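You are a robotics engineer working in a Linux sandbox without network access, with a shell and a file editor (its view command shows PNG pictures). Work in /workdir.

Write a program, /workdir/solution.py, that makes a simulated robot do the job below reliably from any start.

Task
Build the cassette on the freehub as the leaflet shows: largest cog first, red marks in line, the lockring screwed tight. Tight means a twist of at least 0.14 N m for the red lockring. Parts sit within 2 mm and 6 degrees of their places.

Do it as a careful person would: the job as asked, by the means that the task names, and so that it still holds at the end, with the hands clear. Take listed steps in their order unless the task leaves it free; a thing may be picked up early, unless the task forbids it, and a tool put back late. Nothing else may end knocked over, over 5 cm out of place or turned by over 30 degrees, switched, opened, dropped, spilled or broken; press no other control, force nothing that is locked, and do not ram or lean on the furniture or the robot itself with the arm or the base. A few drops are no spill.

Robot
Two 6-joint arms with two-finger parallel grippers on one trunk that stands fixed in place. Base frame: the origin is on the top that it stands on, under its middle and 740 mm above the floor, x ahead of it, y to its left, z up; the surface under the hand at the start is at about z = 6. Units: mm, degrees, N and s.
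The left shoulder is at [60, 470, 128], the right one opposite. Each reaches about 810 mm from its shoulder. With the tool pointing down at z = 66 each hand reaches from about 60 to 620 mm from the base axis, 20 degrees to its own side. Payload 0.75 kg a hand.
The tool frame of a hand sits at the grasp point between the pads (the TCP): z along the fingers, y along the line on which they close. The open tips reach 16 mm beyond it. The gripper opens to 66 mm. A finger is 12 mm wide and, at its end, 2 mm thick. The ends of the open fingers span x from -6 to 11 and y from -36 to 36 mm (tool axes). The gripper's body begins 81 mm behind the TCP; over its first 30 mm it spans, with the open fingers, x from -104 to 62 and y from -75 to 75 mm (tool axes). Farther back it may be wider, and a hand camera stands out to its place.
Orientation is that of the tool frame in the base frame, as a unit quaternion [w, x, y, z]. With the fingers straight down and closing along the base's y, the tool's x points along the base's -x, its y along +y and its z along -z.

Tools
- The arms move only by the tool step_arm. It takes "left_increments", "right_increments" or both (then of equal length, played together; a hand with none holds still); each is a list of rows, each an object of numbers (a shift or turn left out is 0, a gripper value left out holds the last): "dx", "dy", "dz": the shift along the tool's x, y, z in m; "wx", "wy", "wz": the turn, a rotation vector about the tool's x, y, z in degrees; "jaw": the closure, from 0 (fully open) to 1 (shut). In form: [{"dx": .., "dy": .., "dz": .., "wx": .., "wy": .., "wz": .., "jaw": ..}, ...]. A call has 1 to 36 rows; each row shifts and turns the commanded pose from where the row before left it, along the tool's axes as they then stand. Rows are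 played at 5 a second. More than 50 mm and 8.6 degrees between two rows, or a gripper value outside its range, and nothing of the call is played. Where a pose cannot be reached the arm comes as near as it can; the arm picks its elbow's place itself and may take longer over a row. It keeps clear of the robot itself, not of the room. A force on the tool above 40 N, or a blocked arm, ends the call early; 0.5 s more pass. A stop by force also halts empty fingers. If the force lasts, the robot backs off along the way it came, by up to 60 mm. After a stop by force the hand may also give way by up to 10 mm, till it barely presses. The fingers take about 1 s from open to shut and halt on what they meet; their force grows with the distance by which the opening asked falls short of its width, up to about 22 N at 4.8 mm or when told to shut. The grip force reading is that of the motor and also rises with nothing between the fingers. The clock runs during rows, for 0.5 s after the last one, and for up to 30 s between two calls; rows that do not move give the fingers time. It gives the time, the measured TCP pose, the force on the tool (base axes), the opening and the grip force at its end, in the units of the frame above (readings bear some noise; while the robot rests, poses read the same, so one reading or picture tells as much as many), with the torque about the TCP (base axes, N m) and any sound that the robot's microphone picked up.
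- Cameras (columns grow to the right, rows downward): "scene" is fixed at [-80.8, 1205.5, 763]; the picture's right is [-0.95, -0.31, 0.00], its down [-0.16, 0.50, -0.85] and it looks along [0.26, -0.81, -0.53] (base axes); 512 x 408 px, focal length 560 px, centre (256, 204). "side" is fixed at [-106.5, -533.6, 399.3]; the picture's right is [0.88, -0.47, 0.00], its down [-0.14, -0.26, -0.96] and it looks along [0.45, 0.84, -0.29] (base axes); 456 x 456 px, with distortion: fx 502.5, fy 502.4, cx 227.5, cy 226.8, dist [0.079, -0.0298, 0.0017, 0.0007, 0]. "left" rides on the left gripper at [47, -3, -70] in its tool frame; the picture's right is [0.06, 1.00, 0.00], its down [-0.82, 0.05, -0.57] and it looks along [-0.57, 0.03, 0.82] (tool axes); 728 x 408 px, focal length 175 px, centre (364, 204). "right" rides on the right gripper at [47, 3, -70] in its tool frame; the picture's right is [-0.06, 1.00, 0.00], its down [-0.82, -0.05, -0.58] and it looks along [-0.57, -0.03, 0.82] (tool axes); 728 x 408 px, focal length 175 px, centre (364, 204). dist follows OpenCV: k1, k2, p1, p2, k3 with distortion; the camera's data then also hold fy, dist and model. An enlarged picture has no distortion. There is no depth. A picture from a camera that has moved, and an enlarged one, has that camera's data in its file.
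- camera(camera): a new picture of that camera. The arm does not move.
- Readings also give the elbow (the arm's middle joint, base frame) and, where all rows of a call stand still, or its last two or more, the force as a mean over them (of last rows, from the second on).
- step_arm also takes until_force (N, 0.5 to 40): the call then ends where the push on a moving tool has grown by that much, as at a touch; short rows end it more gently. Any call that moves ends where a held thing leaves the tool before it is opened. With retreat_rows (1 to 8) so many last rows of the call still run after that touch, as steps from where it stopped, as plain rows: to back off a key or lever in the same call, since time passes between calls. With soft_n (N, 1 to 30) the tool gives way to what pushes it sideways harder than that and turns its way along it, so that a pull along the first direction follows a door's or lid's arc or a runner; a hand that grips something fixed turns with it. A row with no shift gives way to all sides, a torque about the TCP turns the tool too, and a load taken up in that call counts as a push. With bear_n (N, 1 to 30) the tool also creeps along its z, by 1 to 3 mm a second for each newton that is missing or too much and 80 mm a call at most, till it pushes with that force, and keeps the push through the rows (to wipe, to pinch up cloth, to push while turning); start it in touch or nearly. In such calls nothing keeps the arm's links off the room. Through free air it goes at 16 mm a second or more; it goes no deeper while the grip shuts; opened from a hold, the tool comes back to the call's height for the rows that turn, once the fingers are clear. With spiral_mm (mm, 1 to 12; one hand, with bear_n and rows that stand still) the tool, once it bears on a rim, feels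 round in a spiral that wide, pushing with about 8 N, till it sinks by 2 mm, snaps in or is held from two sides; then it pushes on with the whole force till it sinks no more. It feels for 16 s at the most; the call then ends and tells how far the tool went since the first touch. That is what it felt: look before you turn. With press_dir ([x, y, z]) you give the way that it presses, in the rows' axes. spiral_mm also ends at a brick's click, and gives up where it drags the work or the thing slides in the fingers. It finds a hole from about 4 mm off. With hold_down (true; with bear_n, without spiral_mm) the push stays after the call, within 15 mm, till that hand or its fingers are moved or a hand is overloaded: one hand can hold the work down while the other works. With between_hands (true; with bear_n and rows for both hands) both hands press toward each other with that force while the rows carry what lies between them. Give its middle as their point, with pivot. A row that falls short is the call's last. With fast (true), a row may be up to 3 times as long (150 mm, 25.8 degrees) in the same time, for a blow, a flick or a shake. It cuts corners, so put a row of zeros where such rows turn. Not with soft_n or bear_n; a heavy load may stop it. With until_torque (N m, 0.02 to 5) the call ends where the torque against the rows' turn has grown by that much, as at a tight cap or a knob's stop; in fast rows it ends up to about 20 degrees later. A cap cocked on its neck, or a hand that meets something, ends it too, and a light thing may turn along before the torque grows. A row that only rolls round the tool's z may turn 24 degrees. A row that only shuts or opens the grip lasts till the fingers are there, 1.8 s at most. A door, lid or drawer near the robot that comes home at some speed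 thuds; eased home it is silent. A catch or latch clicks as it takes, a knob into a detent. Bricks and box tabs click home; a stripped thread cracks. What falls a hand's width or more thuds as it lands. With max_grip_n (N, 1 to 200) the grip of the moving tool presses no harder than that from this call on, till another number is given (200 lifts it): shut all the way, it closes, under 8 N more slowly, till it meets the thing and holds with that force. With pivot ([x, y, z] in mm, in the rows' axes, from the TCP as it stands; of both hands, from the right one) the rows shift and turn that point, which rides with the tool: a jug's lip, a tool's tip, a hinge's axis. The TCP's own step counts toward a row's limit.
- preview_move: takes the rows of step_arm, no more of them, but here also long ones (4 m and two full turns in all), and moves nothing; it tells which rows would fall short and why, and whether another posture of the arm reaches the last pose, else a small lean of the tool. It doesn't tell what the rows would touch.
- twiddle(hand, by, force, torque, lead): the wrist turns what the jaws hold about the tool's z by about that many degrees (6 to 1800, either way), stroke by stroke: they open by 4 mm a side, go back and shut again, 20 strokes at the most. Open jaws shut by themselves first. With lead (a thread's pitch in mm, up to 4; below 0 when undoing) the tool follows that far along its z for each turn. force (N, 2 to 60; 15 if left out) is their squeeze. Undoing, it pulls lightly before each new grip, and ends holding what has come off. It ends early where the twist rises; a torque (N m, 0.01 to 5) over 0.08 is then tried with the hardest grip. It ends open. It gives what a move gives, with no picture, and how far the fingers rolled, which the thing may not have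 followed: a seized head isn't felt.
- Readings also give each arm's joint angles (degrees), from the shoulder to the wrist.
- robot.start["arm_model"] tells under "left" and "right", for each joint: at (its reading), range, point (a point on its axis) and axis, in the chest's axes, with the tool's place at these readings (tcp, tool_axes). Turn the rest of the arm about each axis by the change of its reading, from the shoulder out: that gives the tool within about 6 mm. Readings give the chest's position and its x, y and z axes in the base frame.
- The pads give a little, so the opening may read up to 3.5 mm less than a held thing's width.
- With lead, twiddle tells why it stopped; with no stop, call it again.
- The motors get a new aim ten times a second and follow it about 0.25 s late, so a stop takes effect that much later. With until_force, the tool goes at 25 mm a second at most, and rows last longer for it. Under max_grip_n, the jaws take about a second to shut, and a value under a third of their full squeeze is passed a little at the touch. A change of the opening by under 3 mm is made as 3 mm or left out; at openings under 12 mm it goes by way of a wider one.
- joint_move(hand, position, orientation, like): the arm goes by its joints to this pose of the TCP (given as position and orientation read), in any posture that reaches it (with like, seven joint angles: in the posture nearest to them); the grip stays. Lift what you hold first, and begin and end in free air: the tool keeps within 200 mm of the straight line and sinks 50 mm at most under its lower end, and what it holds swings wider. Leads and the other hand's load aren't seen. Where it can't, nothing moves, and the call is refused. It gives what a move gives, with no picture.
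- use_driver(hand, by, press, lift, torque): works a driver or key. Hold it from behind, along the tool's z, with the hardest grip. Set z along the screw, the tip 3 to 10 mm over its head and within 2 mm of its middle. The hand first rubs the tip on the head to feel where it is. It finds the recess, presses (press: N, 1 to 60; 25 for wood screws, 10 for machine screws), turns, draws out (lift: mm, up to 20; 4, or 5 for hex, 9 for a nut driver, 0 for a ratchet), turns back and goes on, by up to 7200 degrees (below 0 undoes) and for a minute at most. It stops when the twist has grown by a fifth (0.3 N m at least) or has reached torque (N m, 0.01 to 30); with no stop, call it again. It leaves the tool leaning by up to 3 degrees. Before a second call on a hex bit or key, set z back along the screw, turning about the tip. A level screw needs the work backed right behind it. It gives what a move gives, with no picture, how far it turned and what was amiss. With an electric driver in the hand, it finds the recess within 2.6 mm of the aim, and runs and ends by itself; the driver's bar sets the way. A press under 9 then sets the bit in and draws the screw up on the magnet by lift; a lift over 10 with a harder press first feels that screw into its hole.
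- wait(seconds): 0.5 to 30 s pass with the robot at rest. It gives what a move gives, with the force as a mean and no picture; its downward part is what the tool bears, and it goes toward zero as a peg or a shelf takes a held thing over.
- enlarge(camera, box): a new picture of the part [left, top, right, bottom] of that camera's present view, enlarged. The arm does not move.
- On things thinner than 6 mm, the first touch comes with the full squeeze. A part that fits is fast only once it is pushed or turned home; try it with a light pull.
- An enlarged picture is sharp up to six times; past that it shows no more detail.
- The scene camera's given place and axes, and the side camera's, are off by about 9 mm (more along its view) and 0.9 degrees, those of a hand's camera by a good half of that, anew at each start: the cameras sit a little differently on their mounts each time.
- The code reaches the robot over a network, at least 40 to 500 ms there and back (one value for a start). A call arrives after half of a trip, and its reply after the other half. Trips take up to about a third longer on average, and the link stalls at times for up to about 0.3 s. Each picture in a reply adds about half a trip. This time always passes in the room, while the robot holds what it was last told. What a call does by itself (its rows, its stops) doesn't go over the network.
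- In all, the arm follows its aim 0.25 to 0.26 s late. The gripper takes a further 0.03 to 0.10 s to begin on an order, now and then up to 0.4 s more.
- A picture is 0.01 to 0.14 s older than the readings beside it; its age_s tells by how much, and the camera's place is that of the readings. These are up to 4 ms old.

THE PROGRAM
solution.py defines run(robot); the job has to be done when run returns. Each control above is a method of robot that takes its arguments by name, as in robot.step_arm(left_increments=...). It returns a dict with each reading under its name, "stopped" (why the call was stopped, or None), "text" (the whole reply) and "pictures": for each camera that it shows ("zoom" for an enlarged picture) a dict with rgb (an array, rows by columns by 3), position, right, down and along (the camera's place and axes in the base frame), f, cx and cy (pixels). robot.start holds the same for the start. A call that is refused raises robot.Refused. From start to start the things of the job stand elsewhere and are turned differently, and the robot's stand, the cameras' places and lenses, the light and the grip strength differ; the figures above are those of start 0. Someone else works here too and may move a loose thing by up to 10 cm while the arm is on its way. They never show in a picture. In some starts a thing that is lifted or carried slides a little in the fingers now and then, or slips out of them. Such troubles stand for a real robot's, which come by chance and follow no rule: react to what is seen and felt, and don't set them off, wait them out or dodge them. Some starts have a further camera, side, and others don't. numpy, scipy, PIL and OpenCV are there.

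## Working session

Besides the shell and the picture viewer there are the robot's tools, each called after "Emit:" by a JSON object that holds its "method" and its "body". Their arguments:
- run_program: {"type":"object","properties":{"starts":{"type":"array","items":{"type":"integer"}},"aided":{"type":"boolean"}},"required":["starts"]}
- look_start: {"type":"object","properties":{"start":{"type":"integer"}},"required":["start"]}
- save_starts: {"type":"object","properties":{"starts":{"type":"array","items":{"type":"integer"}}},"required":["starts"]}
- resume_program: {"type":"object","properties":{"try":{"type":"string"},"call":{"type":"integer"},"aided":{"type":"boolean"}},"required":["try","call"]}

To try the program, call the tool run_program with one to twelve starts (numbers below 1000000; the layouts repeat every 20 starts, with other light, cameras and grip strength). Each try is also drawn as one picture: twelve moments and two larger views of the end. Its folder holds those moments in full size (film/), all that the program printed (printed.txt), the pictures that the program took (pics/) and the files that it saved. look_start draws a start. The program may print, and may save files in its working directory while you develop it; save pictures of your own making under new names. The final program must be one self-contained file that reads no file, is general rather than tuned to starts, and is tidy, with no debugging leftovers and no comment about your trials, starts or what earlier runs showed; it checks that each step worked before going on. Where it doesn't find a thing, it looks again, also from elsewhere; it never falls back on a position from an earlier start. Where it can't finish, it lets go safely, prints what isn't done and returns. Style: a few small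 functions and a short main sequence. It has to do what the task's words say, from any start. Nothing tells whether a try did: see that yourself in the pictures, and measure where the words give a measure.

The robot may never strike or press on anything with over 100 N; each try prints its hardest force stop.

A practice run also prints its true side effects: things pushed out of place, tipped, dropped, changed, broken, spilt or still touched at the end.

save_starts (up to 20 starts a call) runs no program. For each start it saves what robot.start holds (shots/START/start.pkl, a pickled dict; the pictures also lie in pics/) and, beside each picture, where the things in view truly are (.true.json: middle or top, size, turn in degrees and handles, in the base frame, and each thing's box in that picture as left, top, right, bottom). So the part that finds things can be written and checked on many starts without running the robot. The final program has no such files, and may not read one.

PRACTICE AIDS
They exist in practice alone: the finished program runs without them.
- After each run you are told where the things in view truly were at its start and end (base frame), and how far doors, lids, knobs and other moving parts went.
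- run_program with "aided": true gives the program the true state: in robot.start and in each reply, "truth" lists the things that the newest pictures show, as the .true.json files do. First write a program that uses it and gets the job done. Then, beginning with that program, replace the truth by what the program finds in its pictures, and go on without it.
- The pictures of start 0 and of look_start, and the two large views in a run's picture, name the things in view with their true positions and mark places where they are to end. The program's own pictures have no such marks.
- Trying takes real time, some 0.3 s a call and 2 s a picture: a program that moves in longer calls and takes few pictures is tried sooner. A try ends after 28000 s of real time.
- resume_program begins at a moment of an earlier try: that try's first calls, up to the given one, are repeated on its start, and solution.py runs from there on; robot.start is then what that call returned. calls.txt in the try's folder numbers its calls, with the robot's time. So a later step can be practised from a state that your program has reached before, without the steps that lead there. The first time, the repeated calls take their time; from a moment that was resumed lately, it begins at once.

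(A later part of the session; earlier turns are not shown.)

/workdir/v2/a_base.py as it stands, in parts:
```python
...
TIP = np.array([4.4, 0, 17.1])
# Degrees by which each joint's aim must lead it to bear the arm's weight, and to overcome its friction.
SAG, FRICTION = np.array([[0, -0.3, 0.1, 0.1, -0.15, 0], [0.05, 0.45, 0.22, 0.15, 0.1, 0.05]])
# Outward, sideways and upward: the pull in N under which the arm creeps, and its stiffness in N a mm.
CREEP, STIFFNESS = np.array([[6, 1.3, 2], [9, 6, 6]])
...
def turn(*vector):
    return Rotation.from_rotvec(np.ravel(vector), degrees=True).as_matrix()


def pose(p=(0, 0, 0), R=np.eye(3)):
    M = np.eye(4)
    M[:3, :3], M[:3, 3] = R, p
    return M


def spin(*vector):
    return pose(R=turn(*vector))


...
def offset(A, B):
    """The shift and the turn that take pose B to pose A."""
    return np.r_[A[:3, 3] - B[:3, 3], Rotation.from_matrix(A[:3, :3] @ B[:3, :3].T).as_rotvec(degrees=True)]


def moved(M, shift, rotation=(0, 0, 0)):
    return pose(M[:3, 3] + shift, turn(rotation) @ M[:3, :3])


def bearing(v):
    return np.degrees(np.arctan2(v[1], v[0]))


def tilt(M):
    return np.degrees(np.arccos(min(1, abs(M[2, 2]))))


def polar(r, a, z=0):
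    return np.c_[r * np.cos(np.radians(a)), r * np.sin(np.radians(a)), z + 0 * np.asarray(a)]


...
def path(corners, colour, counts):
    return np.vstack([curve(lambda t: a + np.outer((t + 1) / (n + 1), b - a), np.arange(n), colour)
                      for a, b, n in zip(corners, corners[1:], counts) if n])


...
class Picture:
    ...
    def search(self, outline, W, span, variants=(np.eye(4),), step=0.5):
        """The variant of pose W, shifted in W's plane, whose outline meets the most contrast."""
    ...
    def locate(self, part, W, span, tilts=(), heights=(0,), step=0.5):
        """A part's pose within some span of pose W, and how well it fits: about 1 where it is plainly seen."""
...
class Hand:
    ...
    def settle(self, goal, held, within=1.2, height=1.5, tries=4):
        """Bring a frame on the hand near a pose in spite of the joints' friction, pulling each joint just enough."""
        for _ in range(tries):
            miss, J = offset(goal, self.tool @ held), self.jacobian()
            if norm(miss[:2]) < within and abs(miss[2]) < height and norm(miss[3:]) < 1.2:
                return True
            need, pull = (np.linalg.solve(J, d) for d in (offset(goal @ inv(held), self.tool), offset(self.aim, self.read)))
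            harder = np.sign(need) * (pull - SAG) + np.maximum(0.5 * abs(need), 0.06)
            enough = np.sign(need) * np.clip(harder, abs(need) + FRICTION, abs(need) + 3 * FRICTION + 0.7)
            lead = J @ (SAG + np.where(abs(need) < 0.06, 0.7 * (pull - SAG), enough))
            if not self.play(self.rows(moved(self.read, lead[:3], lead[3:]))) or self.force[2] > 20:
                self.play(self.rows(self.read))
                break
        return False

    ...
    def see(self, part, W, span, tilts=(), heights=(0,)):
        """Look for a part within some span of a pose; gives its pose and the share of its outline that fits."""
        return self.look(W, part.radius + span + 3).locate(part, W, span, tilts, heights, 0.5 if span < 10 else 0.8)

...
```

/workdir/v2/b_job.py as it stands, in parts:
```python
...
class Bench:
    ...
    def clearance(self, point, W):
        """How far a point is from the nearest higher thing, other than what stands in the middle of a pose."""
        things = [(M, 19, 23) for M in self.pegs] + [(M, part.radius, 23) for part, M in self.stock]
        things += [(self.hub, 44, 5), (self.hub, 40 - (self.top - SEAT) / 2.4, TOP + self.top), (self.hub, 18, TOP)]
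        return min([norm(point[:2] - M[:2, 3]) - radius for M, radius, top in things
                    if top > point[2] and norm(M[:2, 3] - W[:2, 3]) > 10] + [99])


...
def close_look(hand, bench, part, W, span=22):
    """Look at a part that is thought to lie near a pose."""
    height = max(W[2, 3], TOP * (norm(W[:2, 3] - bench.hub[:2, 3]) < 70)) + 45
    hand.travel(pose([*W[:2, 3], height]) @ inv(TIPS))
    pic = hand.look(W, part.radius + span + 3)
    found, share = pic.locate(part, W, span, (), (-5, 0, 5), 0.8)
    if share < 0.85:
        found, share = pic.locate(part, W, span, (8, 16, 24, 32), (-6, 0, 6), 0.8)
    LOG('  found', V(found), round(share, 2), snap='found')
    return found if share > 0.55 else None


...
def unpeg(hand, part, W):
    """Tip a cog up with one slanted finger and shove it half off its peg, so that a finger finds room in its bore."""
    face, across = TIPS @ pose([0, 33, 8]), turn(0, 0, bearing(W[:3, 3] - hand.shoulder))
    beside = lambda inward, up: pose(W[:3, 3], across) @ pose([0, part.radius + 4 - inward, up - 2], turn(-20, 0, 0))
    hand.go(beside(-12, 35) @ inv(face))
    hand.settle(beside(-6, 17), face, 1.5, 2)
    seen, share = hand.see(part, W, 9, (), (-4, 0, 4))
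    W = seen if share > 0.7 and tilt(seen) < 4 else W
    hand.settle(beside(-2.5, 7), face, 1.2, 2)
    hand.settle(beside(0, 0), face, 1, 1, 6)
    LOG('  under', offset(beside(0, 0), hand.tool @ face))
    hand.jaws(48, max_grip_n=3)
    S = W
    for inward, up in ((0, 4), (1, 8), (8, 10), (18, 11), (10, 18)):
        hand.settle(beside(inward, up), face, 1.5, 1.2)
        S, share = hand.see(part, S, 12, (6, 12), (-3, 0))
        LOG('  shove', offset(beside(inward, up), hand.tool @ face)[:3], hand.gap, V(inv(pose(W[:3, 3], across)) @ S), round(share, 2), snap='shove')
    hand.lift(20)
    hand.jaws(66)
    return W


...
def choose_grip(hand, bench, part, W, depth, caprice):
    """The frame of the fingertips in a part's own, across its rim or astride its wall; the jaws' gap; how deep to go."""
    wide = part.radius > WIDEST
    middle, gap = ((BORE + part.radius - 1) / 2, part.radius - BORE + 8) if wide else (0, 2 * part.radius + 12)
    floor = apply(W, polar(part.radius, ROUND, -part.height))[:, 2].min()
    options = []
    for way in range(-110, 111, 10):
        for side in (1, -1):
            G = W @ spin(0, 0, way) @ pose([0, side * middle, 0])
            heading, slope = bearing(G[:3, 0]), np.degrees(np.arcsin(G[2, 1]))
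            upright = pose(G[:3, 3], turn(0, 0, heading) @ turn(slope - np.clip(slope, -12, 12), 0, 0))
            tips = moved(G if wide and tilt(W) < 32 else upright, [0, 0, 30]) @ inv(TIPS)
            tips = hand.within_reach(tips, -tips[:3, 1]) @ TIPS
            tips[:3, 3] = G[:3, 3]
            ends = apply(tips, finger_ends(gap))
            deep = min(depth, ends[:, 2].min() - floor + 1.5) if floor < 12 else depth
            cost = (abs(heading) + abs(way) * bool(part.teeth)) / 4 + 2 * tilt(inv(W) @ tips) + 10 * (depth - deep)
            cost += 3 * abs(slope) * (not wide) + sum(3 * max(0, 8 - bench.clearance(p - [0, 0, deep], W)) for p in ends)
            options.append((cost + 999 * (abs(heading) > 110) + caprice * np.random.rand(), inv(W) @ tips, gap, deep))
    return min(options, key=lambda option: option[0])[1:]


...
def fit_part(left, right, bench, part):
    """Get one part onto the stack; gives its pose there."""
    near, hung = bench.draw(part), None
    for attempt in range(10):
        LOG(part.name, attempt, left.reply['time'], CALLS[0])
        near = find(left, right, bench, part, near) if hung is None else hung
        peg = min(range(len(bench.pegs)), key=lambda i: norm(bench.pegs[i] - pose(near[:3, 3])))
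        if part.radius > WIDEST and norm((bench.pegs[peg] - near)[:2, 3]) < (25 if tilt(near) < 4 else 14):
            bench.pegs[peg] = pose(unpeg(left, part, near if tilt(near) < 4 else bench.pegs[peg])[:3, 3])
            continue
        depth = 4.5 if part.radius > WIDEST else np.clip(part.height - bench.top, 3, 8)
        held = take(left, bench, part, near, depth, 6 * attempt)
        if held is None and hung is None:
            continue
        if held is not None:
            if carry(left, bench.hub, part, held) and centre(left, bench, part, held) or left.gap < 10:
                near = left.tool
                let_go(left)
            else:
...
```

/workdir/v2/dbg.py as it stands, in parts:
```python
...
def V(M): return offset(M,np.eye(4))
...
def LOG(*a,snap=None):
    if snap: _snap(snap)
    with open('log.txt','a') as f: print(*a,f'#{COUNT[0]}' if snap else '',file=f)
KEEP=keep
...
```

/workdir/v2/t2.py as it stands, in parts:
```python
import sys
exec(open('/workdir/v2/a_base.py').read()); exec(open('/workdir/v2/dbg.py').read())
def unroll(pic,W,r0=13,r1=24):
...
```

View /workdir/view/out.png

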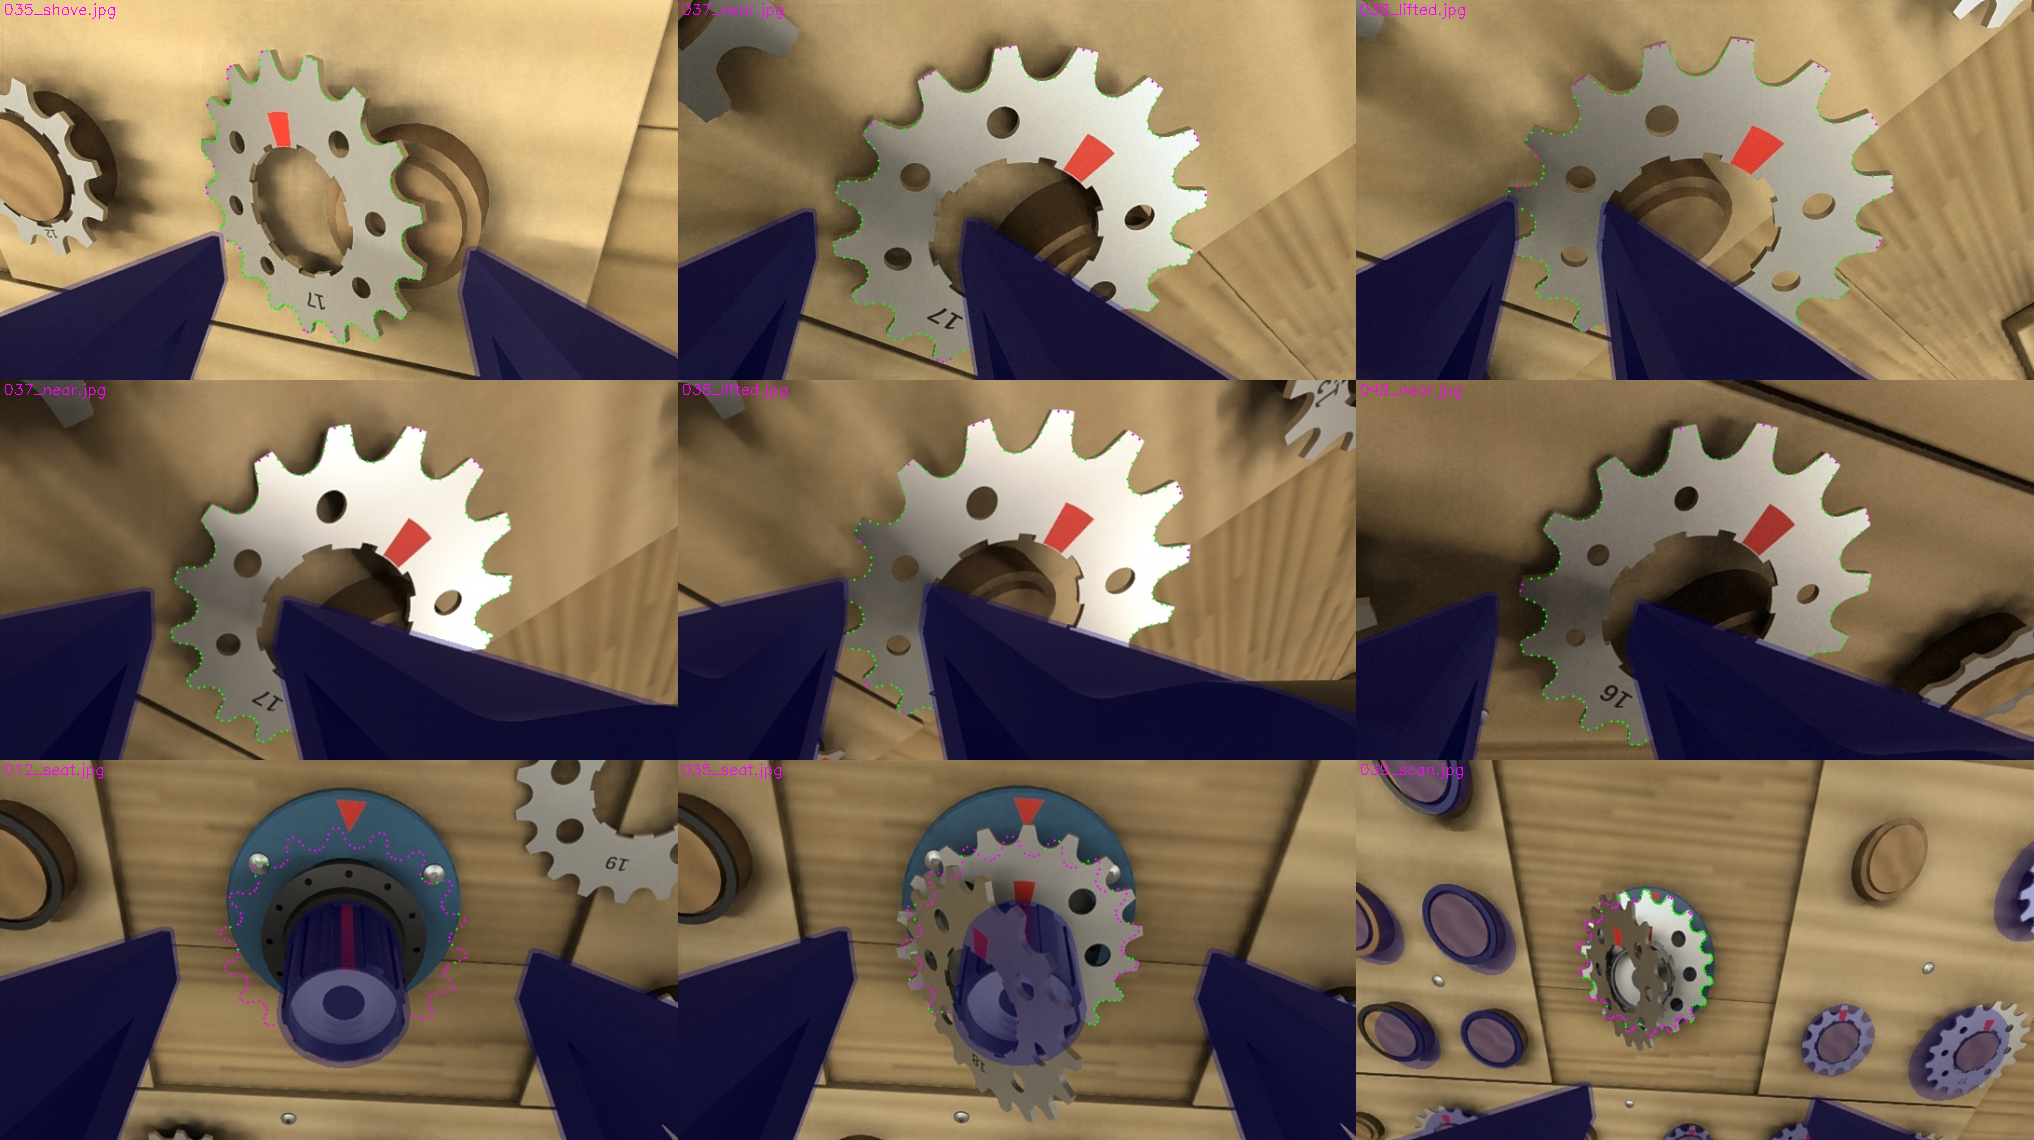

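```bash
cd /workdir && cat > v2/slides.py <<'E'
import sys,re,glob
import numpy as np
def nums(l): return np.array([float(x) for x in re.findall(r'-?\d+\.\d*',l[l.index('['):l.index(']')])])
for r in sys.argv[1:]:
  for d in sorted(glob.glob(f'/workdir/runs/{r}_start*')):
    try: L=open(d+'/log.txt').readlines()
    except: continue
    out=[]; last=None; n=0; part=''
    for l in L:
        s=l.strip(); m=re.match(r'(\d+-tooth cog|spacer|gold shim|lockring) (\d+) ',l)
        if m: part=m.group(1)[:2]; last=None
        if s.startswith(('lifted','deep ')): last=nums(l); n+=s.startswith('lifted'); k=0
        elif s.startswith('held') and last is not None:
            v=nums(l); 
            if np.abs(v-last)[:3].max()>1.5: out.append(f'{part}#{n}k{k} z{last[2]:.1f} d={np.round((v-last)[:5],1)} q{l[l.index("]")+1:].split()[0]}')
            last=v; k+=1
        elif 'left the tool' in s: out.append(f'{part}#{n} DROP z{last[2] if last is not None else -9:.1f} '+re.search(r'row \d+',s).group(0)+s[s.rindex('['):])
    print(d[14:],n,'lifts:',' | '.join(out))
E
python v2/slides.py 022 023 029 030 036 037 038; cat > v2/tr.py <<'E'
import pickle,sys,numpy as np
from scipy.spatial.transform import Rotation as R
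np.set_printoptions(precision=2,suppress=True,linewidth=200)
def load(p):
    o=[]
    with open(p,'rb') as f:
        while True:
            try:o.append(pickle.load(f))
            except EOFError:return o
def off(A,B): return np.r_[A[:3,3]-B[:3,3],R.from_matrix(A[:3,:3]@B[:3,:3].T).as_rotvec(degrees=True)]
if __name__=='__main__':
  for s in sys.argv[2:]:
    T=[t for t in load(f'/workdir/runs/{sys.argv[1]}_start{s}/trace.pkl') if t[0]=='left']
    q=np.array([np.delete(t[4],2) for t in T]); pull=np.array([np.linalg.solve(t[7],off(t[2],t[3])) for t in T]); dq=np.diff(q,axis=0); pull=pull[1:]
    r=np.array([np.hypot(*(t[3][:2,3]-[60,470])) for t in T])[1:]
    print('start',s)
    for j in range(6):
        row=[]
        for lo,hi in ((0,300),(300,400),(400,480),(480,700)):
            m=(r>lo)&(r<=hi)
            f=lambda k: f'{np.median(pull[k,j]):5.2f}±{np.std(pull[k,j]):.2f}' if k.sum()>2 else '    -     '
            row.append(f(m&(dq[:,j]>0.5))+' '+f(m&(dq[:,j]<-0.5)))
        print(j+1,' | '.join(row))
E
python v2/tr.py 038 0 11 13
```

```text
022_start0 6 lifts: 19#0 DROP z-9.0 row 6[250.8, 381.4, 58.1]
022_start1 4 lifts: 
022_start2 6 lifts: 19#0 DROP z-9.0 row 4[253.4, 369.4, 53.7] | 14#5 DROP z4.2 row 9[379.1, 333.3, 131.2]
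023_start0 12 lifts: 15#12 DROP z11.5 row 2[311.8, 216.8, 83.2] | 15#12k2 z11.5 d=[-2.8 -1.5 -1.2  3.1  9.7] q0.17
023_start1 6 lifts: go#1k0 z6.7 d=[-0.2 -0.  -5.5  0.3 -2.5] q1.37 | go#1 DROP z1.1 row 2[313.5, 169.9, 93.5] | go#1k3 z1.1 d=[-5.  -3.9 -1.  -9.6 -4.9] q0.16 | 19#2 DROP z-9.0 row 4[310.9, 148.7, 104.5]
023_start2 4 lifts: sp#3k3 z8.7 d=[ 0.4  1.8 -0.4 -6.8  0.3] q0.75 | sp#3k4 z8.3 d=[-2.3 -1.3 -1.9  5.   2.2] q0.72 | sp#3k5 z6.4 d=[ 0.   1.7 -0.  -8.7 -0.2] q0.47 | sp#3k7 z5.3 d=[ 0.4 -1.4 -2.1  5.8 -4.3] q1.39
023_start3 8 lifts: 16#8k1 z-3.7 d=[  5.2  -2.4  -0.5 -15.1 -11.7] q0.18
029_start2 0 lifts: 
029_start8 0 lifts: 
030_start0 2 lifts: 19#2k0 z0.5 d=[-0.6 -0.1  3.9 -7.9 -2.3] q0.84
030_start3 9 lifts: 19#2k0 z-1.5 d=[ 0.1 -0.3  6.  -9.2  2.6] q0.8 | sp#4k0 z4.5 d=[ -2.3   0.8  -1.2 -11.2  -6. ] q0.65 | 18#6k0 z-1.1 d=[-0.5 -0.2  4.3 -7.7 -4.2] q0.83 | 17#9k0 z-2.2 d=[  0.9  -0.1   4.1 -11.6   6.9] q0.24
036_start1 0 lifts: 
036_start11 0 lifts: 
036_start13 2 lifts: 
036_start14 0 lifts: 
036_start2 2 lifts: 
036_start3 2 lifts: 
037_start0 2 lifts: 19#2k0 z3.7 d=[-0.1 -0.1 -1.9  2.2  0.1] q0.84
037_start1 2 lifts: 19#1 DROP z-9.0 row 5[248.4, 333.3, 48.7]
037_start11 6 lifts: 19#1 DROP z-9.0 row 4[244.6, 378.2, 49.4] | 19#2 DROP z-3.1 row 9[309.1, 257.5, 106.8]
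037_start13 0 lifts: 
037_start19 2 lifts: 
037_start3 0 lifts: 
038_start0 5 lifts: 17#3 DROP z3.8 row 14[330.2, 202.0, 119.2]
038_start1 3 lifts: 19#1 DROP z3.7 row 6[250.2, 227.6, 87.7] | 18#3 DROP z4.7 row 1[293.3, 192.5, 101.7] | 18#3k0 z4.7 d=[ -4.   -8.5 -15.4  17.1  -0.1] q0.82
038_start11 4 lifts: 16#4k0 z3.5 d=[-2.3 -0.1 -0.8 -1.9 -0.2] q0.78
038_start13 4 lifts: 
start 0
1  0.04±0.32  0.07±0.36 |  0.17±0.17 -0.14±0.16 |  0.14±0.07 -0.07±0.08 |  0.03±0.15 -0.06±0.06
2  0.37±0.16 -0.34±0.48 |  0.31±0.19 -0.71±0.49 |  0.22±0.13 -1.14±0.67 | -0.15±0.22     -     
3  0.33±0.13 -0.32±0.11 |  0.45±0.35 -0.26±0.40 |  0.59±0.18 -0.17±0.33 |  1.12±0.47  0.28±0.52
4 -0.22±0.22 -0.32±0.35 |  0.10±0.21 -0.59±0.35 | -0.41±0.09 -0.49±0.12 |  0.38±0.22 -0.12±0.10
5 -0.11±0.18 -0.31±0.18 | -0.02±0.30 -0.36±0.29 | -0.10±0.17 -0.29±0.28 | -0.45±0.36 -0.67±0.33
6  0.27±0.26  0.09±0.15 |  0.22±0.26 -0.04±0.21 |  0.41±0.20  0.05±0.16 |  0.24±0.27  0.15±0.35
start 11
1 -0.02±0.19 -0.24±0.26 | -0.12±0.11 -0.26±0.22 | -0.09±0.11 -0.34±0.13 | -0.12±0.13 -0.14±0.14
2  0.46±0.23 -0.40±0.42 |  0.22±0.16 -0.73±0.49 |  0.20±0.15 -0.97±0.75 |  0.00±0.26 -1.49±0.86
3  0.28±0.19 -0.38±0.33 |  0.44±0.32 -0.46±0.23 |  0.05±0.34 -0.49±0.31 |  0.30±0.38  0.22±0.44
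4 -0.14±0.21 -0.16±0.26 |  0.32±0.34  0.03±0.35 | -0.09±0.09 -0.24±0.03 |     -      -0.01±0.31
5  0.19±0.24 -0.27±0.14 |  0.08±0.24 -0.40±0.22 |  0.18±0.15 -0.19±0.27 | -0.29±0.26 -0.41±0.26
6  0.01±0.26 -0.14±0.21 | -0.23±0.28 -0.40±0.27 |  0.03±0.26 -0.21±0.22 | -0.25±0.26 -0.35±0.24
start 13
1 -0.01±0.24 -0.24±0.29 | -0.00±0.19 -0.16±0.08 |  0.02±0.06 -0.09±0.13 |     -          -     
2  0.22±0.17 -0.38±0.37 |  0.22±0.17 -0.88±0.51 |  0.06±0.23     -      | -0.04±0.17     -     
3  0.46±0.23 -0.26±0.38 |  0.52±0.27 -0.14±0.36 |     -       0.12±0.53 |  1.36±0.41  0.34±0.56
4 -0.27±0.37 -0.12±0.41 |  0.02±0.30  0.04±0.29 |     -          -      |     -          -     
5  0.15±0.17 -0.33±0.34 | -0.19±0.30 -0.43±0.23 | -0.28±0.24 -0.37±0.11 | -0.29±0.34 -0.70±0.25
6  0.11±0.35 -0.03±0.32 |  0.01±0.24 -0.09±0.26 |  0.03±0.14 -0.10±0.13 |     -          -     
```

```bash
cd /workdir && cat > /tmp/t.py <<'E'
import sys; sys.path.insert(0,'v2')
from tr import *
T=[t for t in load(f'/workdir/runs/038_start11/trace.pkl') if t[0]=='left']
for i in range(112,165):
    t,p=T[i],T[i-1]; pull=np.linalg.solve(t[7],off(t[2],t[3]))
    print(i,t[8][:7].ljust(7),f'{t[1]:6.1f}',t[3][:3,3].round(1),'daim',(t[2]-p[2])[:3,3].round(1),'dq',(np.delete(t[4],2)-np.delete(p[4],2))[:4].round(1),'pull',pull[:5].round(2),'F',t[5],t[6])
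E
python /tmp/t.py | sed -E 's/ +/ /g; s/\[ /[/g'
```

```text
112 settle 281.2 [466.9 150.9 45.5] daim [1.7 -0.8 3.5] dq [0. 0. -0.4 0. ] pull [-0.04 -1.49 0.03 0.37 -0.17] F [-2.1 1.8 -5.9] 46.9
113 settle 284.2 [466.6 150.8 46.7] daim [-0.3 0.2 2.7] dq [0. -0.1 -0.1 0. ] pull [-0.02 -1.69 0.06 0.24 -0.14] F [2.7 -1.9 -6.3] 46.9
114 settle 285.3 [466.8 150.8 47.5] daim [-1.5 0.9 -0.4] dq [0. -0.1 0. 0. ] pull [-0.01 -1.7 0.34 0.21 0.02] F [16.2 -9.6 -4. ] 46.9
115 settle 286.4 [466.7 150.8 47.8] daim [0.2 -0.1 1.2] dq [0. 0. 0. 0.] pull [-0.02 -1.77 0.26 0.18 0.06] F [12.2 -7.4 -5.2] 46.9
116 settle 287.4 [466.6 150.5 49.2] daim [0.1 -0. 1. ] dq [0.1 -0.2 0. 0. ] pull [-0.06 -1.69 0.21 0.19 0.08] F [12.8 -7.6 -6.5] 46.9
117 settle 290.4 [461.5 144.2 50. ] daim [-5. -6.3 -0.4] dq [0.9 -0.1 0. 0. ] pull [-0.12 -1.77 0.62 0.4 -0.43] F [11.9 -7.6 -4.5] 46.9
118 settle 293.5 [455.3 136.2 50.8] daim [-6.5 -7.7 0.5] dq [1.1 -0.1 0.2 0. ] pull [-0.12 -1.9 0.92 0.38 -0.66] F [18.6 -11.3 -3. ] 46.9
119 settle 294.6 [455.3 136.2 51. ] daim [0.2 0.8 0.7] dq [0. -0.1 0. 0. ] pull [-0.23 -2.13 1.24 0.45 -0.89] F [17.5 -10.6 -2.4] 46.9
120 settle 297.6 [460.7 141.3 58.8] daim [6.9 4.6 11.9] dq [-0.9 -0.2 -0.9 0.3] pull [-0.16 -2.18 0.44 0.1 -0.33] F [1.4 -1.5 -7.3] 46.9
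121 settle 298.7 [461.8 141.8 62.8] daim [-0.2 2.5 -1.2] dq [0. -0.5 -0.1 -0.3] pull [-0.2 -1.78 0.73 -0.12 -0.29] F [18.9 -10.9 -1.9] 46.9
122 settle 299.8 [461.2 142.2 58.4] daim [-2.3 2.3 -19.8] dq [0. 0.4 0.1 0. ] pull [-0.31 -0.16 0.91 -0.04 -0.32] F [1.4 -0.8 4.8] 46.9
123 settle 300.9 [461. 142.4 58.2] daim [-0.1 -0.6 7.5] dq [0. 0. 0.1 -0.1] pull [-0.36 -1.1 1.14 0.31 -0.37] F [7.2 -5.3 -0.6] 46.9
124 push 304.0 [456.8 144.4 66.8] daim [0. 0. 20.] dq [-0.1 -0.4 -0.9 0.1] pull [-0.31 -1.86 0.1 -0.01 -0.17] F [1.2 -1.2 -7.2] 46.9
125 push 305.1 [456.7 144.6 77.9] daim [0. 0. 11.4] dq [0. -0.7 -0.9 -0.1] pull [-0.31 -1.7 -0.24 0.02 0.07] F [1.4 -1.8 -6.7] 46.9
126 jaws 306.8 [457.7 145.1 80.6] daim [0. 0. 0.] dq [-0.1 0. -0.5 0. ] pull [-0.21 -1.68 0.26 0.06 -0.45] F [-1.6 1.1 -5.6] 66.0
127 go 309.7 [455.7 141.9 86.7] daim [-3.6 -2.6 -10.5] dq [7.9 -3.5 2. -19.9] pull [-0.03 0.22 0.19 -0.35 -0.34] F [2.2 -1.9 5.1] 66.0
128 go 322.2 [436.2 87.6 58.5] daim [-18.3 -54.7 -24.3] dq [14. 8.1 -6.8 -22.6] pull [-0.17 0.07 -0.26 -0.2 0.01] F [-11.9 16. -1.9] 66.0
129 jaws 325.5 [437.3 87.5 58.8] daim [0. 0. 0.] dq [0. 0.3 -0.5 -0.2] pull [-0.16 -0.23 0.3 -0.01 -0.39] F [-3. 4.3 0.8] 30.1
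130 settle 326.6 [442. 92.2 44.3] daim [3.3 5.3 -18. ] dq [-0.7 1.4 0.4 0. ] pull [-0.07 -0.13 0.83 -0.08 -0.7 ] F [1. -0.3 5.3] 30.1
131 settle 331.9 [439.9 94.1 32.6] daim [-0.9 2.5 -3.4] dq [-0.1 0.1 1.9 0.1] pull [-0.28 -1.09 0.9 0.15 -0.56] F [8.2 -11.4 0.9] 30.1
132 settle 332.9 [441.7 96.5 31.5] daim [1.3 1.7 0.4] dq [-0.3 0. 0.3 -0.1] pull [-0.11 -1.26 0.97 -0.08 -0.55] F [7.8 -11.3 0.2] 30.1
133 settle 334.4 [442.9 97.2 25.9] daim [1.7 1.1 -7.5] dq [-0.1 0. 1. 0. ] pull [-0.12 -1. 0.89 -0.25 -0.56] F [8.9 -12.1 1.8] 29.9
134 settle 335.5 [442.9 97.1 25.9] daim [0.2 1.1 -0.7] dq [0. -0.1 0.2 -0.1] pull [-0.22 -1.05 1.13 -0.26 -0.66] F [5.9 -9.3 1.2] 29.9
135 settle 336.6 [442.7 97.2 25.8] daim [-0.2 1.4 -3.3] dq [0.1 -0.2 0.5 -0.3] pull [-0.36 -0.59 0.88 -0.06 -0.32] F [10.1 -14. 5.9] 29.9
136 settle 337.7 [442.6 97.4 25.8] daim [-1.9 1.7 -7.9] dq [0. 0.1 -0.2 0. ] pull [-0.44 0.25 0.82 0.35 -0.07] F [-2.7 3.6 6. ] 30.4
137 settle 338.8 [442.6 97.4 25.7] daim [0.1 0.8 -1. ] dq [0. 0. 0. 0.] pull [-0.52 0.29 0.92 0.4 -0.11] F [-0.3 -1. 7.7] 30.4
138 settle 339.9 [442.6 97.3 25.7] daim [0.1 0.9 -1.1] dq [0. 0.1 -0.3 0.1] pull [-0.63 0.16 1.36 0.46 -0.49] F [-7.8 9.2 6.9] 30.4
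139 jaws 341.4 [442.4 96.7 25. ] daim [0. 0. 0.] dq [0. 0.2 0. 0. ] pull [-0.68 0.04 1.45 0.46 -0.48] F [-1.9 0.2 8.8] 21.6
140 push 343.3 [439. 104.2 28. ] daim [0. 0. 22.] dq [-0.4 -0.1 -0.5 0.8] pull [-0.28 -1.37 0.31 -0.09 -0.29] F [-5.9 7.1 -4.3] 21.6
141 push 344.9 [438.5 105.5 40.4] daim [0. 0. 19.] dq [0. -0.4 -1.6 0.2] pull [-0.24 -2.05 0.22 -0.06 -0.3 ] F [0.7 -2. -7.8] 21.6
142 push 346.2 [439.3 105. 45.9] daim [0. 0. 6.6] dq [0. -0.2 -0.8 0. ] pull [-0.21 -2.28 0.44 -0.05 -0.28] F [1.3 -2.1 -7.7] 21.6
143 go 351.6 [314.3 185.5 115.8] daim [-127.6 83.5 55.8] dq [-2.4 -37.3 43.9 18.5] pull [-0.41 -1.37 0.92 0.25 -0.78] F [8.6 -10.8 0. ] 21.6
144 settle 352.6 [314.3 186.6 103.1] daim [-0. 0.8 -15. ] dq [-0.3 0. 2.7 0.3] pull [-0.33 -0.96 0.84 0.13 -0.73] F [6.6 -8. 1.3] 21.6
145 settle 353.8 [313.9 188.1 100.1] daim [0.6 1.4 -2.5] dq [0. 0. 0.6 -0.2] pull [-0.37 -0.76 0.46 -0.01 -0.37] F [6.6 -7. 0.3] 21.6
146 settle 358.4 [313.1 187.4 91.1] daim [-2. -2.4 -14.5] dq [0.2 0.7 1. -0.1] pull [0.01 0.21 0.27 -0.15 -0.35] F [1.6 0.2 4.2] 21.6
147 ease 361.0 [313.1 187.5 90.1] daim [0.8 -0.3 0.7] dq [0. 0.1 0. 0. ] pull [-0.07 0.07 0.12 -0.1 -0.31] F [-2.7 4.6 4.4] 21.6
148 ease 363.7 [313.2 187.4 90.1] daim [0.4 0.2 0.9] dq [0. 0. -0.1 0. ] pull [-0.13 -0.01 0.04 -0.1 -0.16] F [-3.5 3.8 4.3] 21.6
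149 ease 366.2 [313.2 187.4 90.2] daim [0.2 0.1 0.8] dq [0. 0.1 0. 0. ] pull [-0.16 -0.06 -0.05 -0.1 -0.02] F [-3.3 2.9 -0.1] 21.6
150 ease 368.7 [313.3 187.4 90.2] daim [0.2 -0. 0.1] dq [0. 0. 0. 0.] pull [-0.17 -0.04 -0.09 -0.1 0.01] F [-3.3 2.5 -0.4] 21.6
151 ease 371.0 [313.4 187.4 90.1] daim [0.2 -0.1 0. ] dq [-0.1 0. -0.1 -0.1] pull [-0.17 -0.03 -0.14 -0.1 0.04] F [-5.4 6.2 -0.4] 21.6
152 ease 373.1 [313.5 187.3 90.2] daim [0. 0.3 0.1] dq [0. 0. 0. 0.] pull [-0.21 -0.09 -0.04 -0.09 0.01] F [-5.4 6.2 -1.5] 21.6
153 ease 375.2 [313.4 187.5 90.3] daim [0. 0.3 -0.1] dq [0. 0.1 -0.1 0. ] pull [-0.27 -0.13 0.07 -0.01 -0.16] F [-2.9 2.3 -0.8] 21.6
154 ease 377.5 [313.5 187.4 90.3] daim [0.3 -0.1 -0. ] dq [0. 0. 0. 0.] pull [-0.24 -0.15 0.1 -0.12 -0.24] F [-2.2 3.3 -0.7] 21.6
155 ease 379.6 [313.6 187.4 90.3] daim [0.4 0. -0. ] dq [0. 0. 0. 0.] pull [-0.33 -0.08 0.01 -0.01 -0.15] F [-3.7 4.4 -0.1] 21.6
156 ease 381.5 [314.3 187.6 90.3] daim [0.2 0.1 0.1] dq [0. 0. -0.1 -0.1] pull [-0.25 -0.13 0.07 -0.02 -0.16] F [-2.5 2.6 1.5] 21.6
157 ease 383.8 [314.3 187.6 90.3] daim [-0.6 0.3 0.3] dq [0. 0. 0. 0.] pull [-0.26 -0.23 0.12 0.09 -0.05] F [-0.8 0.8 -0.5] 21.6
158 ease 386.1 [314.4 187.7 90.2] daim [-0.4 0.1 0. ] dq [0. 0. 0. 0.] pull [-0.21 -0.3 0.2 0.09 -0.05] F [-1.1 0.6 -0.5] 21.6
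159 ease 388.6 [314.4 187.7 90.2] daim [-0.5 0.1 0. ] dq [0. 0. 0. 0.] pull [-0.16 -0.36 0.28 0.09 -0.07] F [-0.2 1. -1.3] 21.6
160 ease 391.1 [314.2 187.8 90.1] daim [-0.3 0.2 -0.1] dq [0. 0. 0. 0.] pull [-0.1 -0.42 0.37 -0.02 -0.16] F [2.8 -1.2 1. ] 21.6
161 ease 393.4 [314.1 187.9 90. ] daim [0.6 -0.7 0.3] dq [0. 0. 0.1 0. ] pull [-0.14 -0.33 0.17 0.05 -0.15] F [2.7 -2.1 0.8] 21.6
162 ease 395.8 [314.2 187.8 90.1] daim [0.6 -0.9 0.3] dq [0. 0. 0. 0.] pull [-0.17 -0.16 -0.11 0.16 0.02] F [-3.6 4.1 -0.6] 21.6
163 ease 398.3 [314.3 187.6 90.1] daim [-0.2 -0.1 0. ] dq [0. 0. -0.1 0. ] pull [-0.15 -0.21 -0.04 0.16 0. ] F [-1.9 2.2 -0.3] 21.6
164 ease 400.6 [314.4 187.5 90.2] daim [-0.5 0.2 0.1] dq [0.1 0.1 0. 0. ] pull [-0.12 -0.31 0.11 0.16 -0.05] F [-2.7 2.6 -1.2] 21.6
```

```bash
cd /workdir && cat > /tmp/t.py <<'E'
import sys; sys.path.insert(0,'v2')
from tr import *
from scipy.optimize import least_squares
for s in (0,1,11,13):
    T=[t for t in load(f'/workdir/runs/038_start{s}/trace.pkl') if t[0]=='left']
    q=np.array([np.delete(t[4],2) for t in T]); pull=np.array([np.linalg.solve(t[7],off(t[2],t[3])) for t in T]); dq=np.diff(q,axis=0); prev=pull[:-1]; pull=pull[1:]
    Jz=np.array([t[7][2] for t in T])[1:]; kind=np.array([t[8] for t in T])[1:]
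    print('start',s)
    for j in range(6):
        out=[]
        for sg in (1,-1):
            m=(dq[:,j]*sg>0.15)&(abs(dq[:,j])<3)&np.isin(kind,['settle','push'])
            if j in (1,2):
                x=Jz[m,j]; r=least_squares(lambda p:p[0]+p[1]*x-pull[m,j],[0,0],loss='soft_l1',f_scale=.1)
                out.append(f'n{m.sum()} {r.x[0]:5.2f}{r.x[1]:+.3f}*Jz (Jz {np.percentile(x,5):.1f}..{np.percentile(x,95):.1f}) res{np.median(abs(r.fun)):.2f}')
            else: out.append(f'n{m.sum()} {np.median(pull[m,j]):5.2f} res{np.median(abs(pull[m,j]-np.median(pull[m,j]))):.2f}')
        print(' ',j+1,' | '.join(out))
E
python /tmp/t.py; python -c "
import pickle,glob
d=pickle.load(open(sorted(glob.glob('/workdir/shots/*/start.pkl'))[0],'rb')); print(d['arm_model']['left'])"
```

```text
start 0
  1 n39  0.14 res0.12 | n35 -0.16 res0.08
  2 n54  0.76+0.082*Jz (Jz -8.9..-3.8) res0.11 | n48  0.30+0.224*Jz (Jz -9.0..-3.7) res0.14
  3 n71 -0.79-0.337*Jz (Jz -4.9..-3.3) res0.14 | n34 -0.37-0.047*Jz (Jz -4.9..-3.4) res0.16
  4 n37 -0.06 res0.21 | n52 -0.42 res0.22
  5 n39 -0.11 res0.23 | n65 -0.42 res0.19
  6 n68  0.23 res0.17 | n43  0.07 res0.18
start 1
  1 n15  0.18 res0.10 | n14 -0.15 res0.05
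  2 n27  1.15+0.133*Jz (Jz -9.5..-4.2) res0.16 | n25  1.04+0.313*Jz (Jz -9.5..-4.3) res0.17
  3 n31 -0.51-0.238*Jz (Jz -5.3..-3.2) res0.25 | n31 -1.61-0.266*Jz (Jz -4.9..-3.2) res0.20
  4 n15 -0.06 res0.18 | n19 -0.25 res0.07
  5 n25  0.25 res0.21 | n21 -0.24 res0.16
  6 n30  0.14 res0.21 | n18  0.10 res0.20
start 11
  1 n39 -0.09 res0.08 | n34 -0.32 res0.12
  2 n58  0.75+0.076*Jz (Jz -8.9..-3.7) res0.11 | n46  0.62+0.261*Jz (Jz -9.1..-3.7) res0.13
  3 n62 -0.48-0.217*Jz (Jz -5.0..-3.4) res0.22 | n41 -1.91-0.346*Jz (Jz -5.0..-3.6) res0.29
  4 n43 -0.04 res0.18 | n49 -0.29 res0.19
  5 n41  0.07 res0.19 | n60 -0.35 res0.15
  6 n49  0.02 res0.18 | n47 -0.19 res0.19
start 13
  1 n37  0.02 res0.13 | n34 -0.21 res0.09
  2 n57  0.31+0.019*Jz (Jz -8.3..-3.0) res0.11 | n47  0.26+0.217*Jz (Jz -8.2..-2.9) res0.11
  3 n73  0.27-0.077*Jz (Jz -4.7..-3.2) res0.16 | n35 -0.70-0.136*Jz (Jz -4.8..-3.4) res0.20
  4 n47  0.31 res0.25 | n45 -0.27 res0.30
  5 n36 -0.14 res0.21 | n69 -0.40 res0.16
  6 n65  0.09 res0.18 | n51 -0.02 res0.17
{'at': [37.98, -3.48, 0.0, 91.58, 0.16, 92.74, 37.8], 'range': [[-175.0, 175.0], [-104.0, 70.0], [0.0, 0.0], [2.0, 178.0], [-175.0, 175.0], [-105.0, 126.0], [-175.0, 175.0]], 'point': [[60.0, 470.0, -48.0], [60.0, 470.0, 0.0], [60.0, 470.0, 0.0], [92.5, 444.6, 303.1], [250.1, 321.6, 309.7], [328.8, 260.1, 313.0], [327.4, 260.9, 208.3]], 'axis': [[0.0, 0.0, -1.0], [0.6154, 0.7882, 0.0], [0.0, 0.0, 0.0], [0.6154, 0.7882, 0.0], [-0.7878, 0.615, -0.0331], [0.6154, 0.7882, -0.0027], [0.0133, -0.007, 0.9999]], 'slides': [False, False, False, False, False, False, False], 'tcp': [326.3, 261.5, 113.3], 'tool_axes': [[-0.9999, 0.0023, 0.0125], [0.0024, 1.0, 0.0069], [-0.0125, 0.007, -0.9999]]}
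```

```bash
cd /workdir && python - <<'E'
a=open('v2/a_base.py').read()
a=a.replace('''# Degrees by which each joint's aim must lead it to bear the arm's weight, and to overcome its friction.
SAG, FRICTION = np.array([[0, -0.3, 0.1, 0.1, -0.15, 0], [0.05, 0.45, 0.22, 0.15, 0.1, 0.05]])
''','''# Degrees by which each joint's aim must lead it to bear the arm's weight and to overcome its friction,
# and how both grow with the joint's lever, in mm of the hand's height a degree.
PLAY = np.array([[-0.05, 0.62, -0.75, -0.05, -0.2, 0], [0.08, 0, 0.27, 0.15, 0.12, 0.05]])
LOAD = np.array([[0, -0.165, 0.21, 0, 0, 0], [0, 0.083, 0, 0, 0, 0]])
''')
a=a.replace('''            harder = np.sign(need) * (pull - SAG) + np.maximum(0.5 * abs(need), 0.06)
            enough = np.sign(need) * np.clip(harder, abs(need) + FRICTION, abs(need) + 3 * FRICTION + 0.7)
            lead = J @ (SAG + np.where(abs(need) < 0.06, 0.7 * (pull - SAG), enough))
''','''            sag, friction = PLAY + LOAD * abs(J[2])
            harder = np.sign(need) * (pull - sag) + np.maximum(0.7 * abs(need), 0.06)
            enough = np.sign(need) * np.clip(harder, abs(need) + friction, abs(need) + 2.5 * friction + 0.7)
            lead = J @ (sag + np.where(abs(need) < 0.06, 0.7 * (pull - sag), enough))
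''')
open('v2/a_base.py','w').write(a)
b=open('v2/b_job.py').read()
b=b.replace('''    S = W
''','').replace('''        S, share = hand.see(part, S, 12, (6, 12), (-3, 0))
        LOG('  shove', offset(beside(inward, up), hand.tool @ face)[:3], hand.gap, V(inv(pose(W[:3, 3], across)) @ S), round(share, 2), snap='shove')
''','')
b=b.replace('''            deep = min(depth, ends[:, 2].min() - floor + 1.5) if floor < 12 else depth
            cost = (abs(heading) + abs(way) * bool(part.teeth)) / 4 + 2 * tilt(inv(W) @ tips) + 10 * (depth - deep)
            cost += 3 * abs(slope) * (not wide) + sum(3 * max(0, 8 - bench.clearance(p - [0, 0, deep], W)) for p in ends)
''','''            room = ends[:, 2].min() - floor if floor < 12 else 99
            deep = min(depth, room + 1)
            cost = (abs(heading) + abs(way) * bool(part.teeth)) / 4 + 2 * tilt(inv(W) @ tips) + 8 * max(0, depth + 3 - room)
            cost += 3 * abs(slope) * (not wide) + sum(3 * max(0, 6 - bench.clearance(p - [0, 0, deep], W)) for p in ends)
''')
b=b.replace('''            bench.pegs[peg] = pose(unpeg(left, part, near if tilt(near) < 4 else bench.pegs[peg])[:3, 3])
''','''            bench.pegs[peg] = pose(unpeg(left, part, near if tilt(near) < 4 else bench.pegs[peg])[:3, 3])
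            near = moved(bench.pegs[peg], polar(23, bearing(near[:3, 3] - left.shoulder) - 90, -2)[0])
''')
b=b.replace('''    found, share = pic.locate(part, W, span, (), (-5, 0, 5), 0.8)
    if share < 0.85:
        found, share = pic.locate(part, W, span, (8, 16, 24, 32), (-6, 0, 6), 0.8)
''','''    found, share = pic.locate(part, W, span, (), (-5, 0, 5), 0.8)
    if share < 0.85:
        found, share = pic.locate(part, pose(W[:3, 3]), span, (8, 16, 24, 32), (-6, 0, 6), 0.8)
''')
b=b.replace('''            near = moved(bench.pegs[peg], polar(23, bearing(near[:3, 3] - left.shoulder) - 90, -2)[0])
''','''            near = bench.pegs[peg] @ spin(0, 0, bearing(near[:3, 3] - left.shoulder)) @ pose([0, -23, -2], turn(20, 0, 0))
''')
b=b.replace('''    LOG('  found', V(found), round(share, 2), snap='found')
''','''    LOG('  found', V(found), round(share, 2), snap='found')
    if share < 0.7: KEEP('found', pic, part=part.name, W=W)
''')
open('v2/b_job.py','w').write(b)
E
grep -n "def polar" -A2 v2/a_base.py; sed -n '/^def close_look/,/^def guesses/p' v2/b_job.py; grep -n "found" runs/038_start13/log.txt | head -12
```

```text
72:def polar(r, a, z=0):
73-    return np.c_[r * np.cos(np.radians(a)), r * np.sin(np.radians(a)), z + 0 * np.asarray(a)]
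74-
def close_look(hand, bench, part, W, span=22):
    """Look at a part that is thought to lie near a pose."""
    height = max(W[2, 3], TOP * (norm(W[:2, 3] - bench.hub[:2, 3]) < 70)) + 45
    hand.travel(pose([*W[:2, 3], height]) @ inv(TIPS))
    pic = hand.look(W, part.radius + span + 3)
    found, share = pic.locate(part, W, span, (), (-5, 0, 5), 0.8)
    if share < 0.85:
        found, share = pic.locate(part, pose(W[:3, 3]), span, (8, 16, 24, 32), (-6, 0, 6), 0.8)
    LOG('  found', V(found), round(share, 2), snap='found')
    if share < 0.7: KEEP('found', pic, part=part.name, W=W)
    return found if share > 0.55 else None


def guesses(hand, bench, part, near):
21:  found [195.1  358.66  18.78  -0.1    0.4   -8.96] 1.0 #2
29:  found [180.45 343.08  17.59  15.06 -11.18 -13.78] 0.97 #8
42:  found [405.42 148.39  19.41   0.02   0.12   6.66] 1.0 #14
50:  found [392.98 130.9   17.66  15.4  -12.23  10.16] 1.0 #20
72:  found [297.65 465.89  19.74  -0.42   0.91   5.1 ] 1.0 #28
80:  found [296.94 439.61  15.12  30.3   -6.27   0.36] 0.16 #34
82:  found [297.86 440.79  17.44  19.18  -0.6   -1.4 ] 0.99 #36
101:  found [403.18 356.96  20.38  -0.11   0.73  -4.82] 1.0 #42
109:  found [389.49 335.62  17.71  18.87  -7.7  -17.63] 1.0 #48
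```

```bash
cd /workdir && cat dev/d1.py | head -40; echo ----; cat dev/d2.py | head -40; ls runs/038_start13/pics | head -5; ls runs/038_start13/pics | wc -l; grep -n "enlarge" runs/038_start13/calls.txt | sed -n 30,50p | cut -c1-150
```

```text
import sys; sys.path.insert(0,'/tmp')
from S import *
import time
ims=[]
def tst(pic,part,hub,*args):
    t=time.time(); W,s=pic.locate(part,hub,*args); print(part.name,V(inv(hub)@W),round(s,2),round(time.time()-t)); ims.append(overlay(pic,part.outline,W))
K=kept('/workdir/runs/030_start3/kept.pkl')
k=[k for k in K if k['tag']=='scan' and k['part'].startswith('17')][0]
tst(unpack(k['pic']),cog(17),k['hub'],60,(10,20,30,40,50),range(0,-56,-9),1.2)
k=[k for k in K if k['tag']=='seat'][-1]
tst(unpack(k['pic']),cog(17),k['hub'],8,(10,20,30,40),np.arange(2,-12,-3),0.8)
for run,n in (('023_start0',15),('023_start3',16)):
    K=kept(f'/workdir/runs/{run}/kept.pkl'); k=[k for k in K if k['tag']=='seat'][-1]; hub=k['hub']
    tst(unpack(k['pic']),cog(n),hub,25,(10,20,30,40,50),range(0,-21,-5),1.0)
    k=[k for k in K if k['tag']=='scan'][0]
    tst(unpack(k['pic']),cog(n),hub,60,(10,20,30,40,50),range(0,-56,-9),1.2)
for run in ('023_start1','023_start2'):
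    K=kept(f'/workdir/runs/{run}/kept.pkl'); k=[k for k in K if k['tag']=='seat' and k['part']=='spacer'][0]
    tst(unpack(k['pic']),SPACER,k['hub'],8,(10,20,30,40),np.arange(2,-35,-3),0.7)
for i,im in enumerate(ims): cv2.imwrite(f'/tmp/o{i}.jpg',im)
----
import sys,json; sys.path.insert(0,'/tmp')
from S import *
def load(run,n):
    j=json.load(open(f'/workdir/runs/{run}/pics/{n}_zoom.json')); j['rgb']=cv2.imread(f'/workdir/runs/{run}/pics/{n}_zoom.png')[...,::-1].copy()
    return Picture(j,lens_pose(j))
EITHER=[.6,0,0,1]
def mk(ro,rt,ri,hb,far=115,near=50):
    def o(eye):
        b=bearing(eye)
        return np.vstack([arc(ro,-0.4,RED,b+180,far,56),arc(rt,0,EITHER,b,near,16),arc(19.4,-hb,RED,b,near,16),arc(ri,0,[-.6,0,0,1],n=36)])
    return o
if __name__=='__main__':
  rng=np.random.default_rng(0)
  for name,o in (('old',lockring_outline),('new',mk(19.3,18.9,12.1,5.6)),('new2',mk(19.3,18.9,11.8,5.6)),('new3',mk(19.4,19.0,12.3,6))):
    print(name); ims=[]
    for n,z in (('021',11),('034',101),('066',88),('087',84),('106',88),('109',79),('118',79),('121',78),('127',77),('133',77)):
        pic=load('031_start19',n); part=Part('l',19.4,12,o)
        p0=[356,180,z] if n=='021' else [311,219,z]
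        W0=pic.locate(part,pose(p0),14,(),(-6,-3,0,3,6),0.6)[0]
        R=[pic.locate(part,moved(W0,rng.normal(size=3)*1.5,rng.normal(size=3)*[3,3,0]),4,(5,10),(-3,0,3)) for _ in range(4)]
        A=np.array([V(W) for W,s in R])
        print(' ',n,A.mean(0)[:5],'sd',A.std(0)[[0,2,3,4]],'share',np.round([s for W,s in R],2), 'cam', apply(inv(pic.lens),R[0][0][:3,3]))
        ims.append(overlay(pic,o,R[0][0]))
    if name=='new':
        for i,im in enumerate(ims): cv2.imwrite(f'/tmp/o{i}.jpg',im[:,180:550])
000_left.json
000_left.png
000_right.json
000_right.png
000_scene.json
168
118:118 219.5 s enlarge
122:122 225.1 s enlarge
126:126 233.0 s enlarge
132:132 252.4 s enlarge
137:137 261.4 s enlarge
148:148 276.4 s enlarge
152:152 284.6 s enlarge
158:158 294.3 s enlarge
172:172 325.9 s enlarge
178:178 335.0 s enlarge
183:183 364.4 s enlarge
194:194 380.5 s enlarge
196:196 384.6 s enlarge
202:202 391.8 s enlarge
214:214 407.0 s enlarge
218:218 412.5 s enlarge
223:223 419.2 s enlarge
228:228 426.0 s enlarge
231:231 430.5 s enlarge
236:236 439.3 s enlarge
238:238 452.0 s enlarge
```

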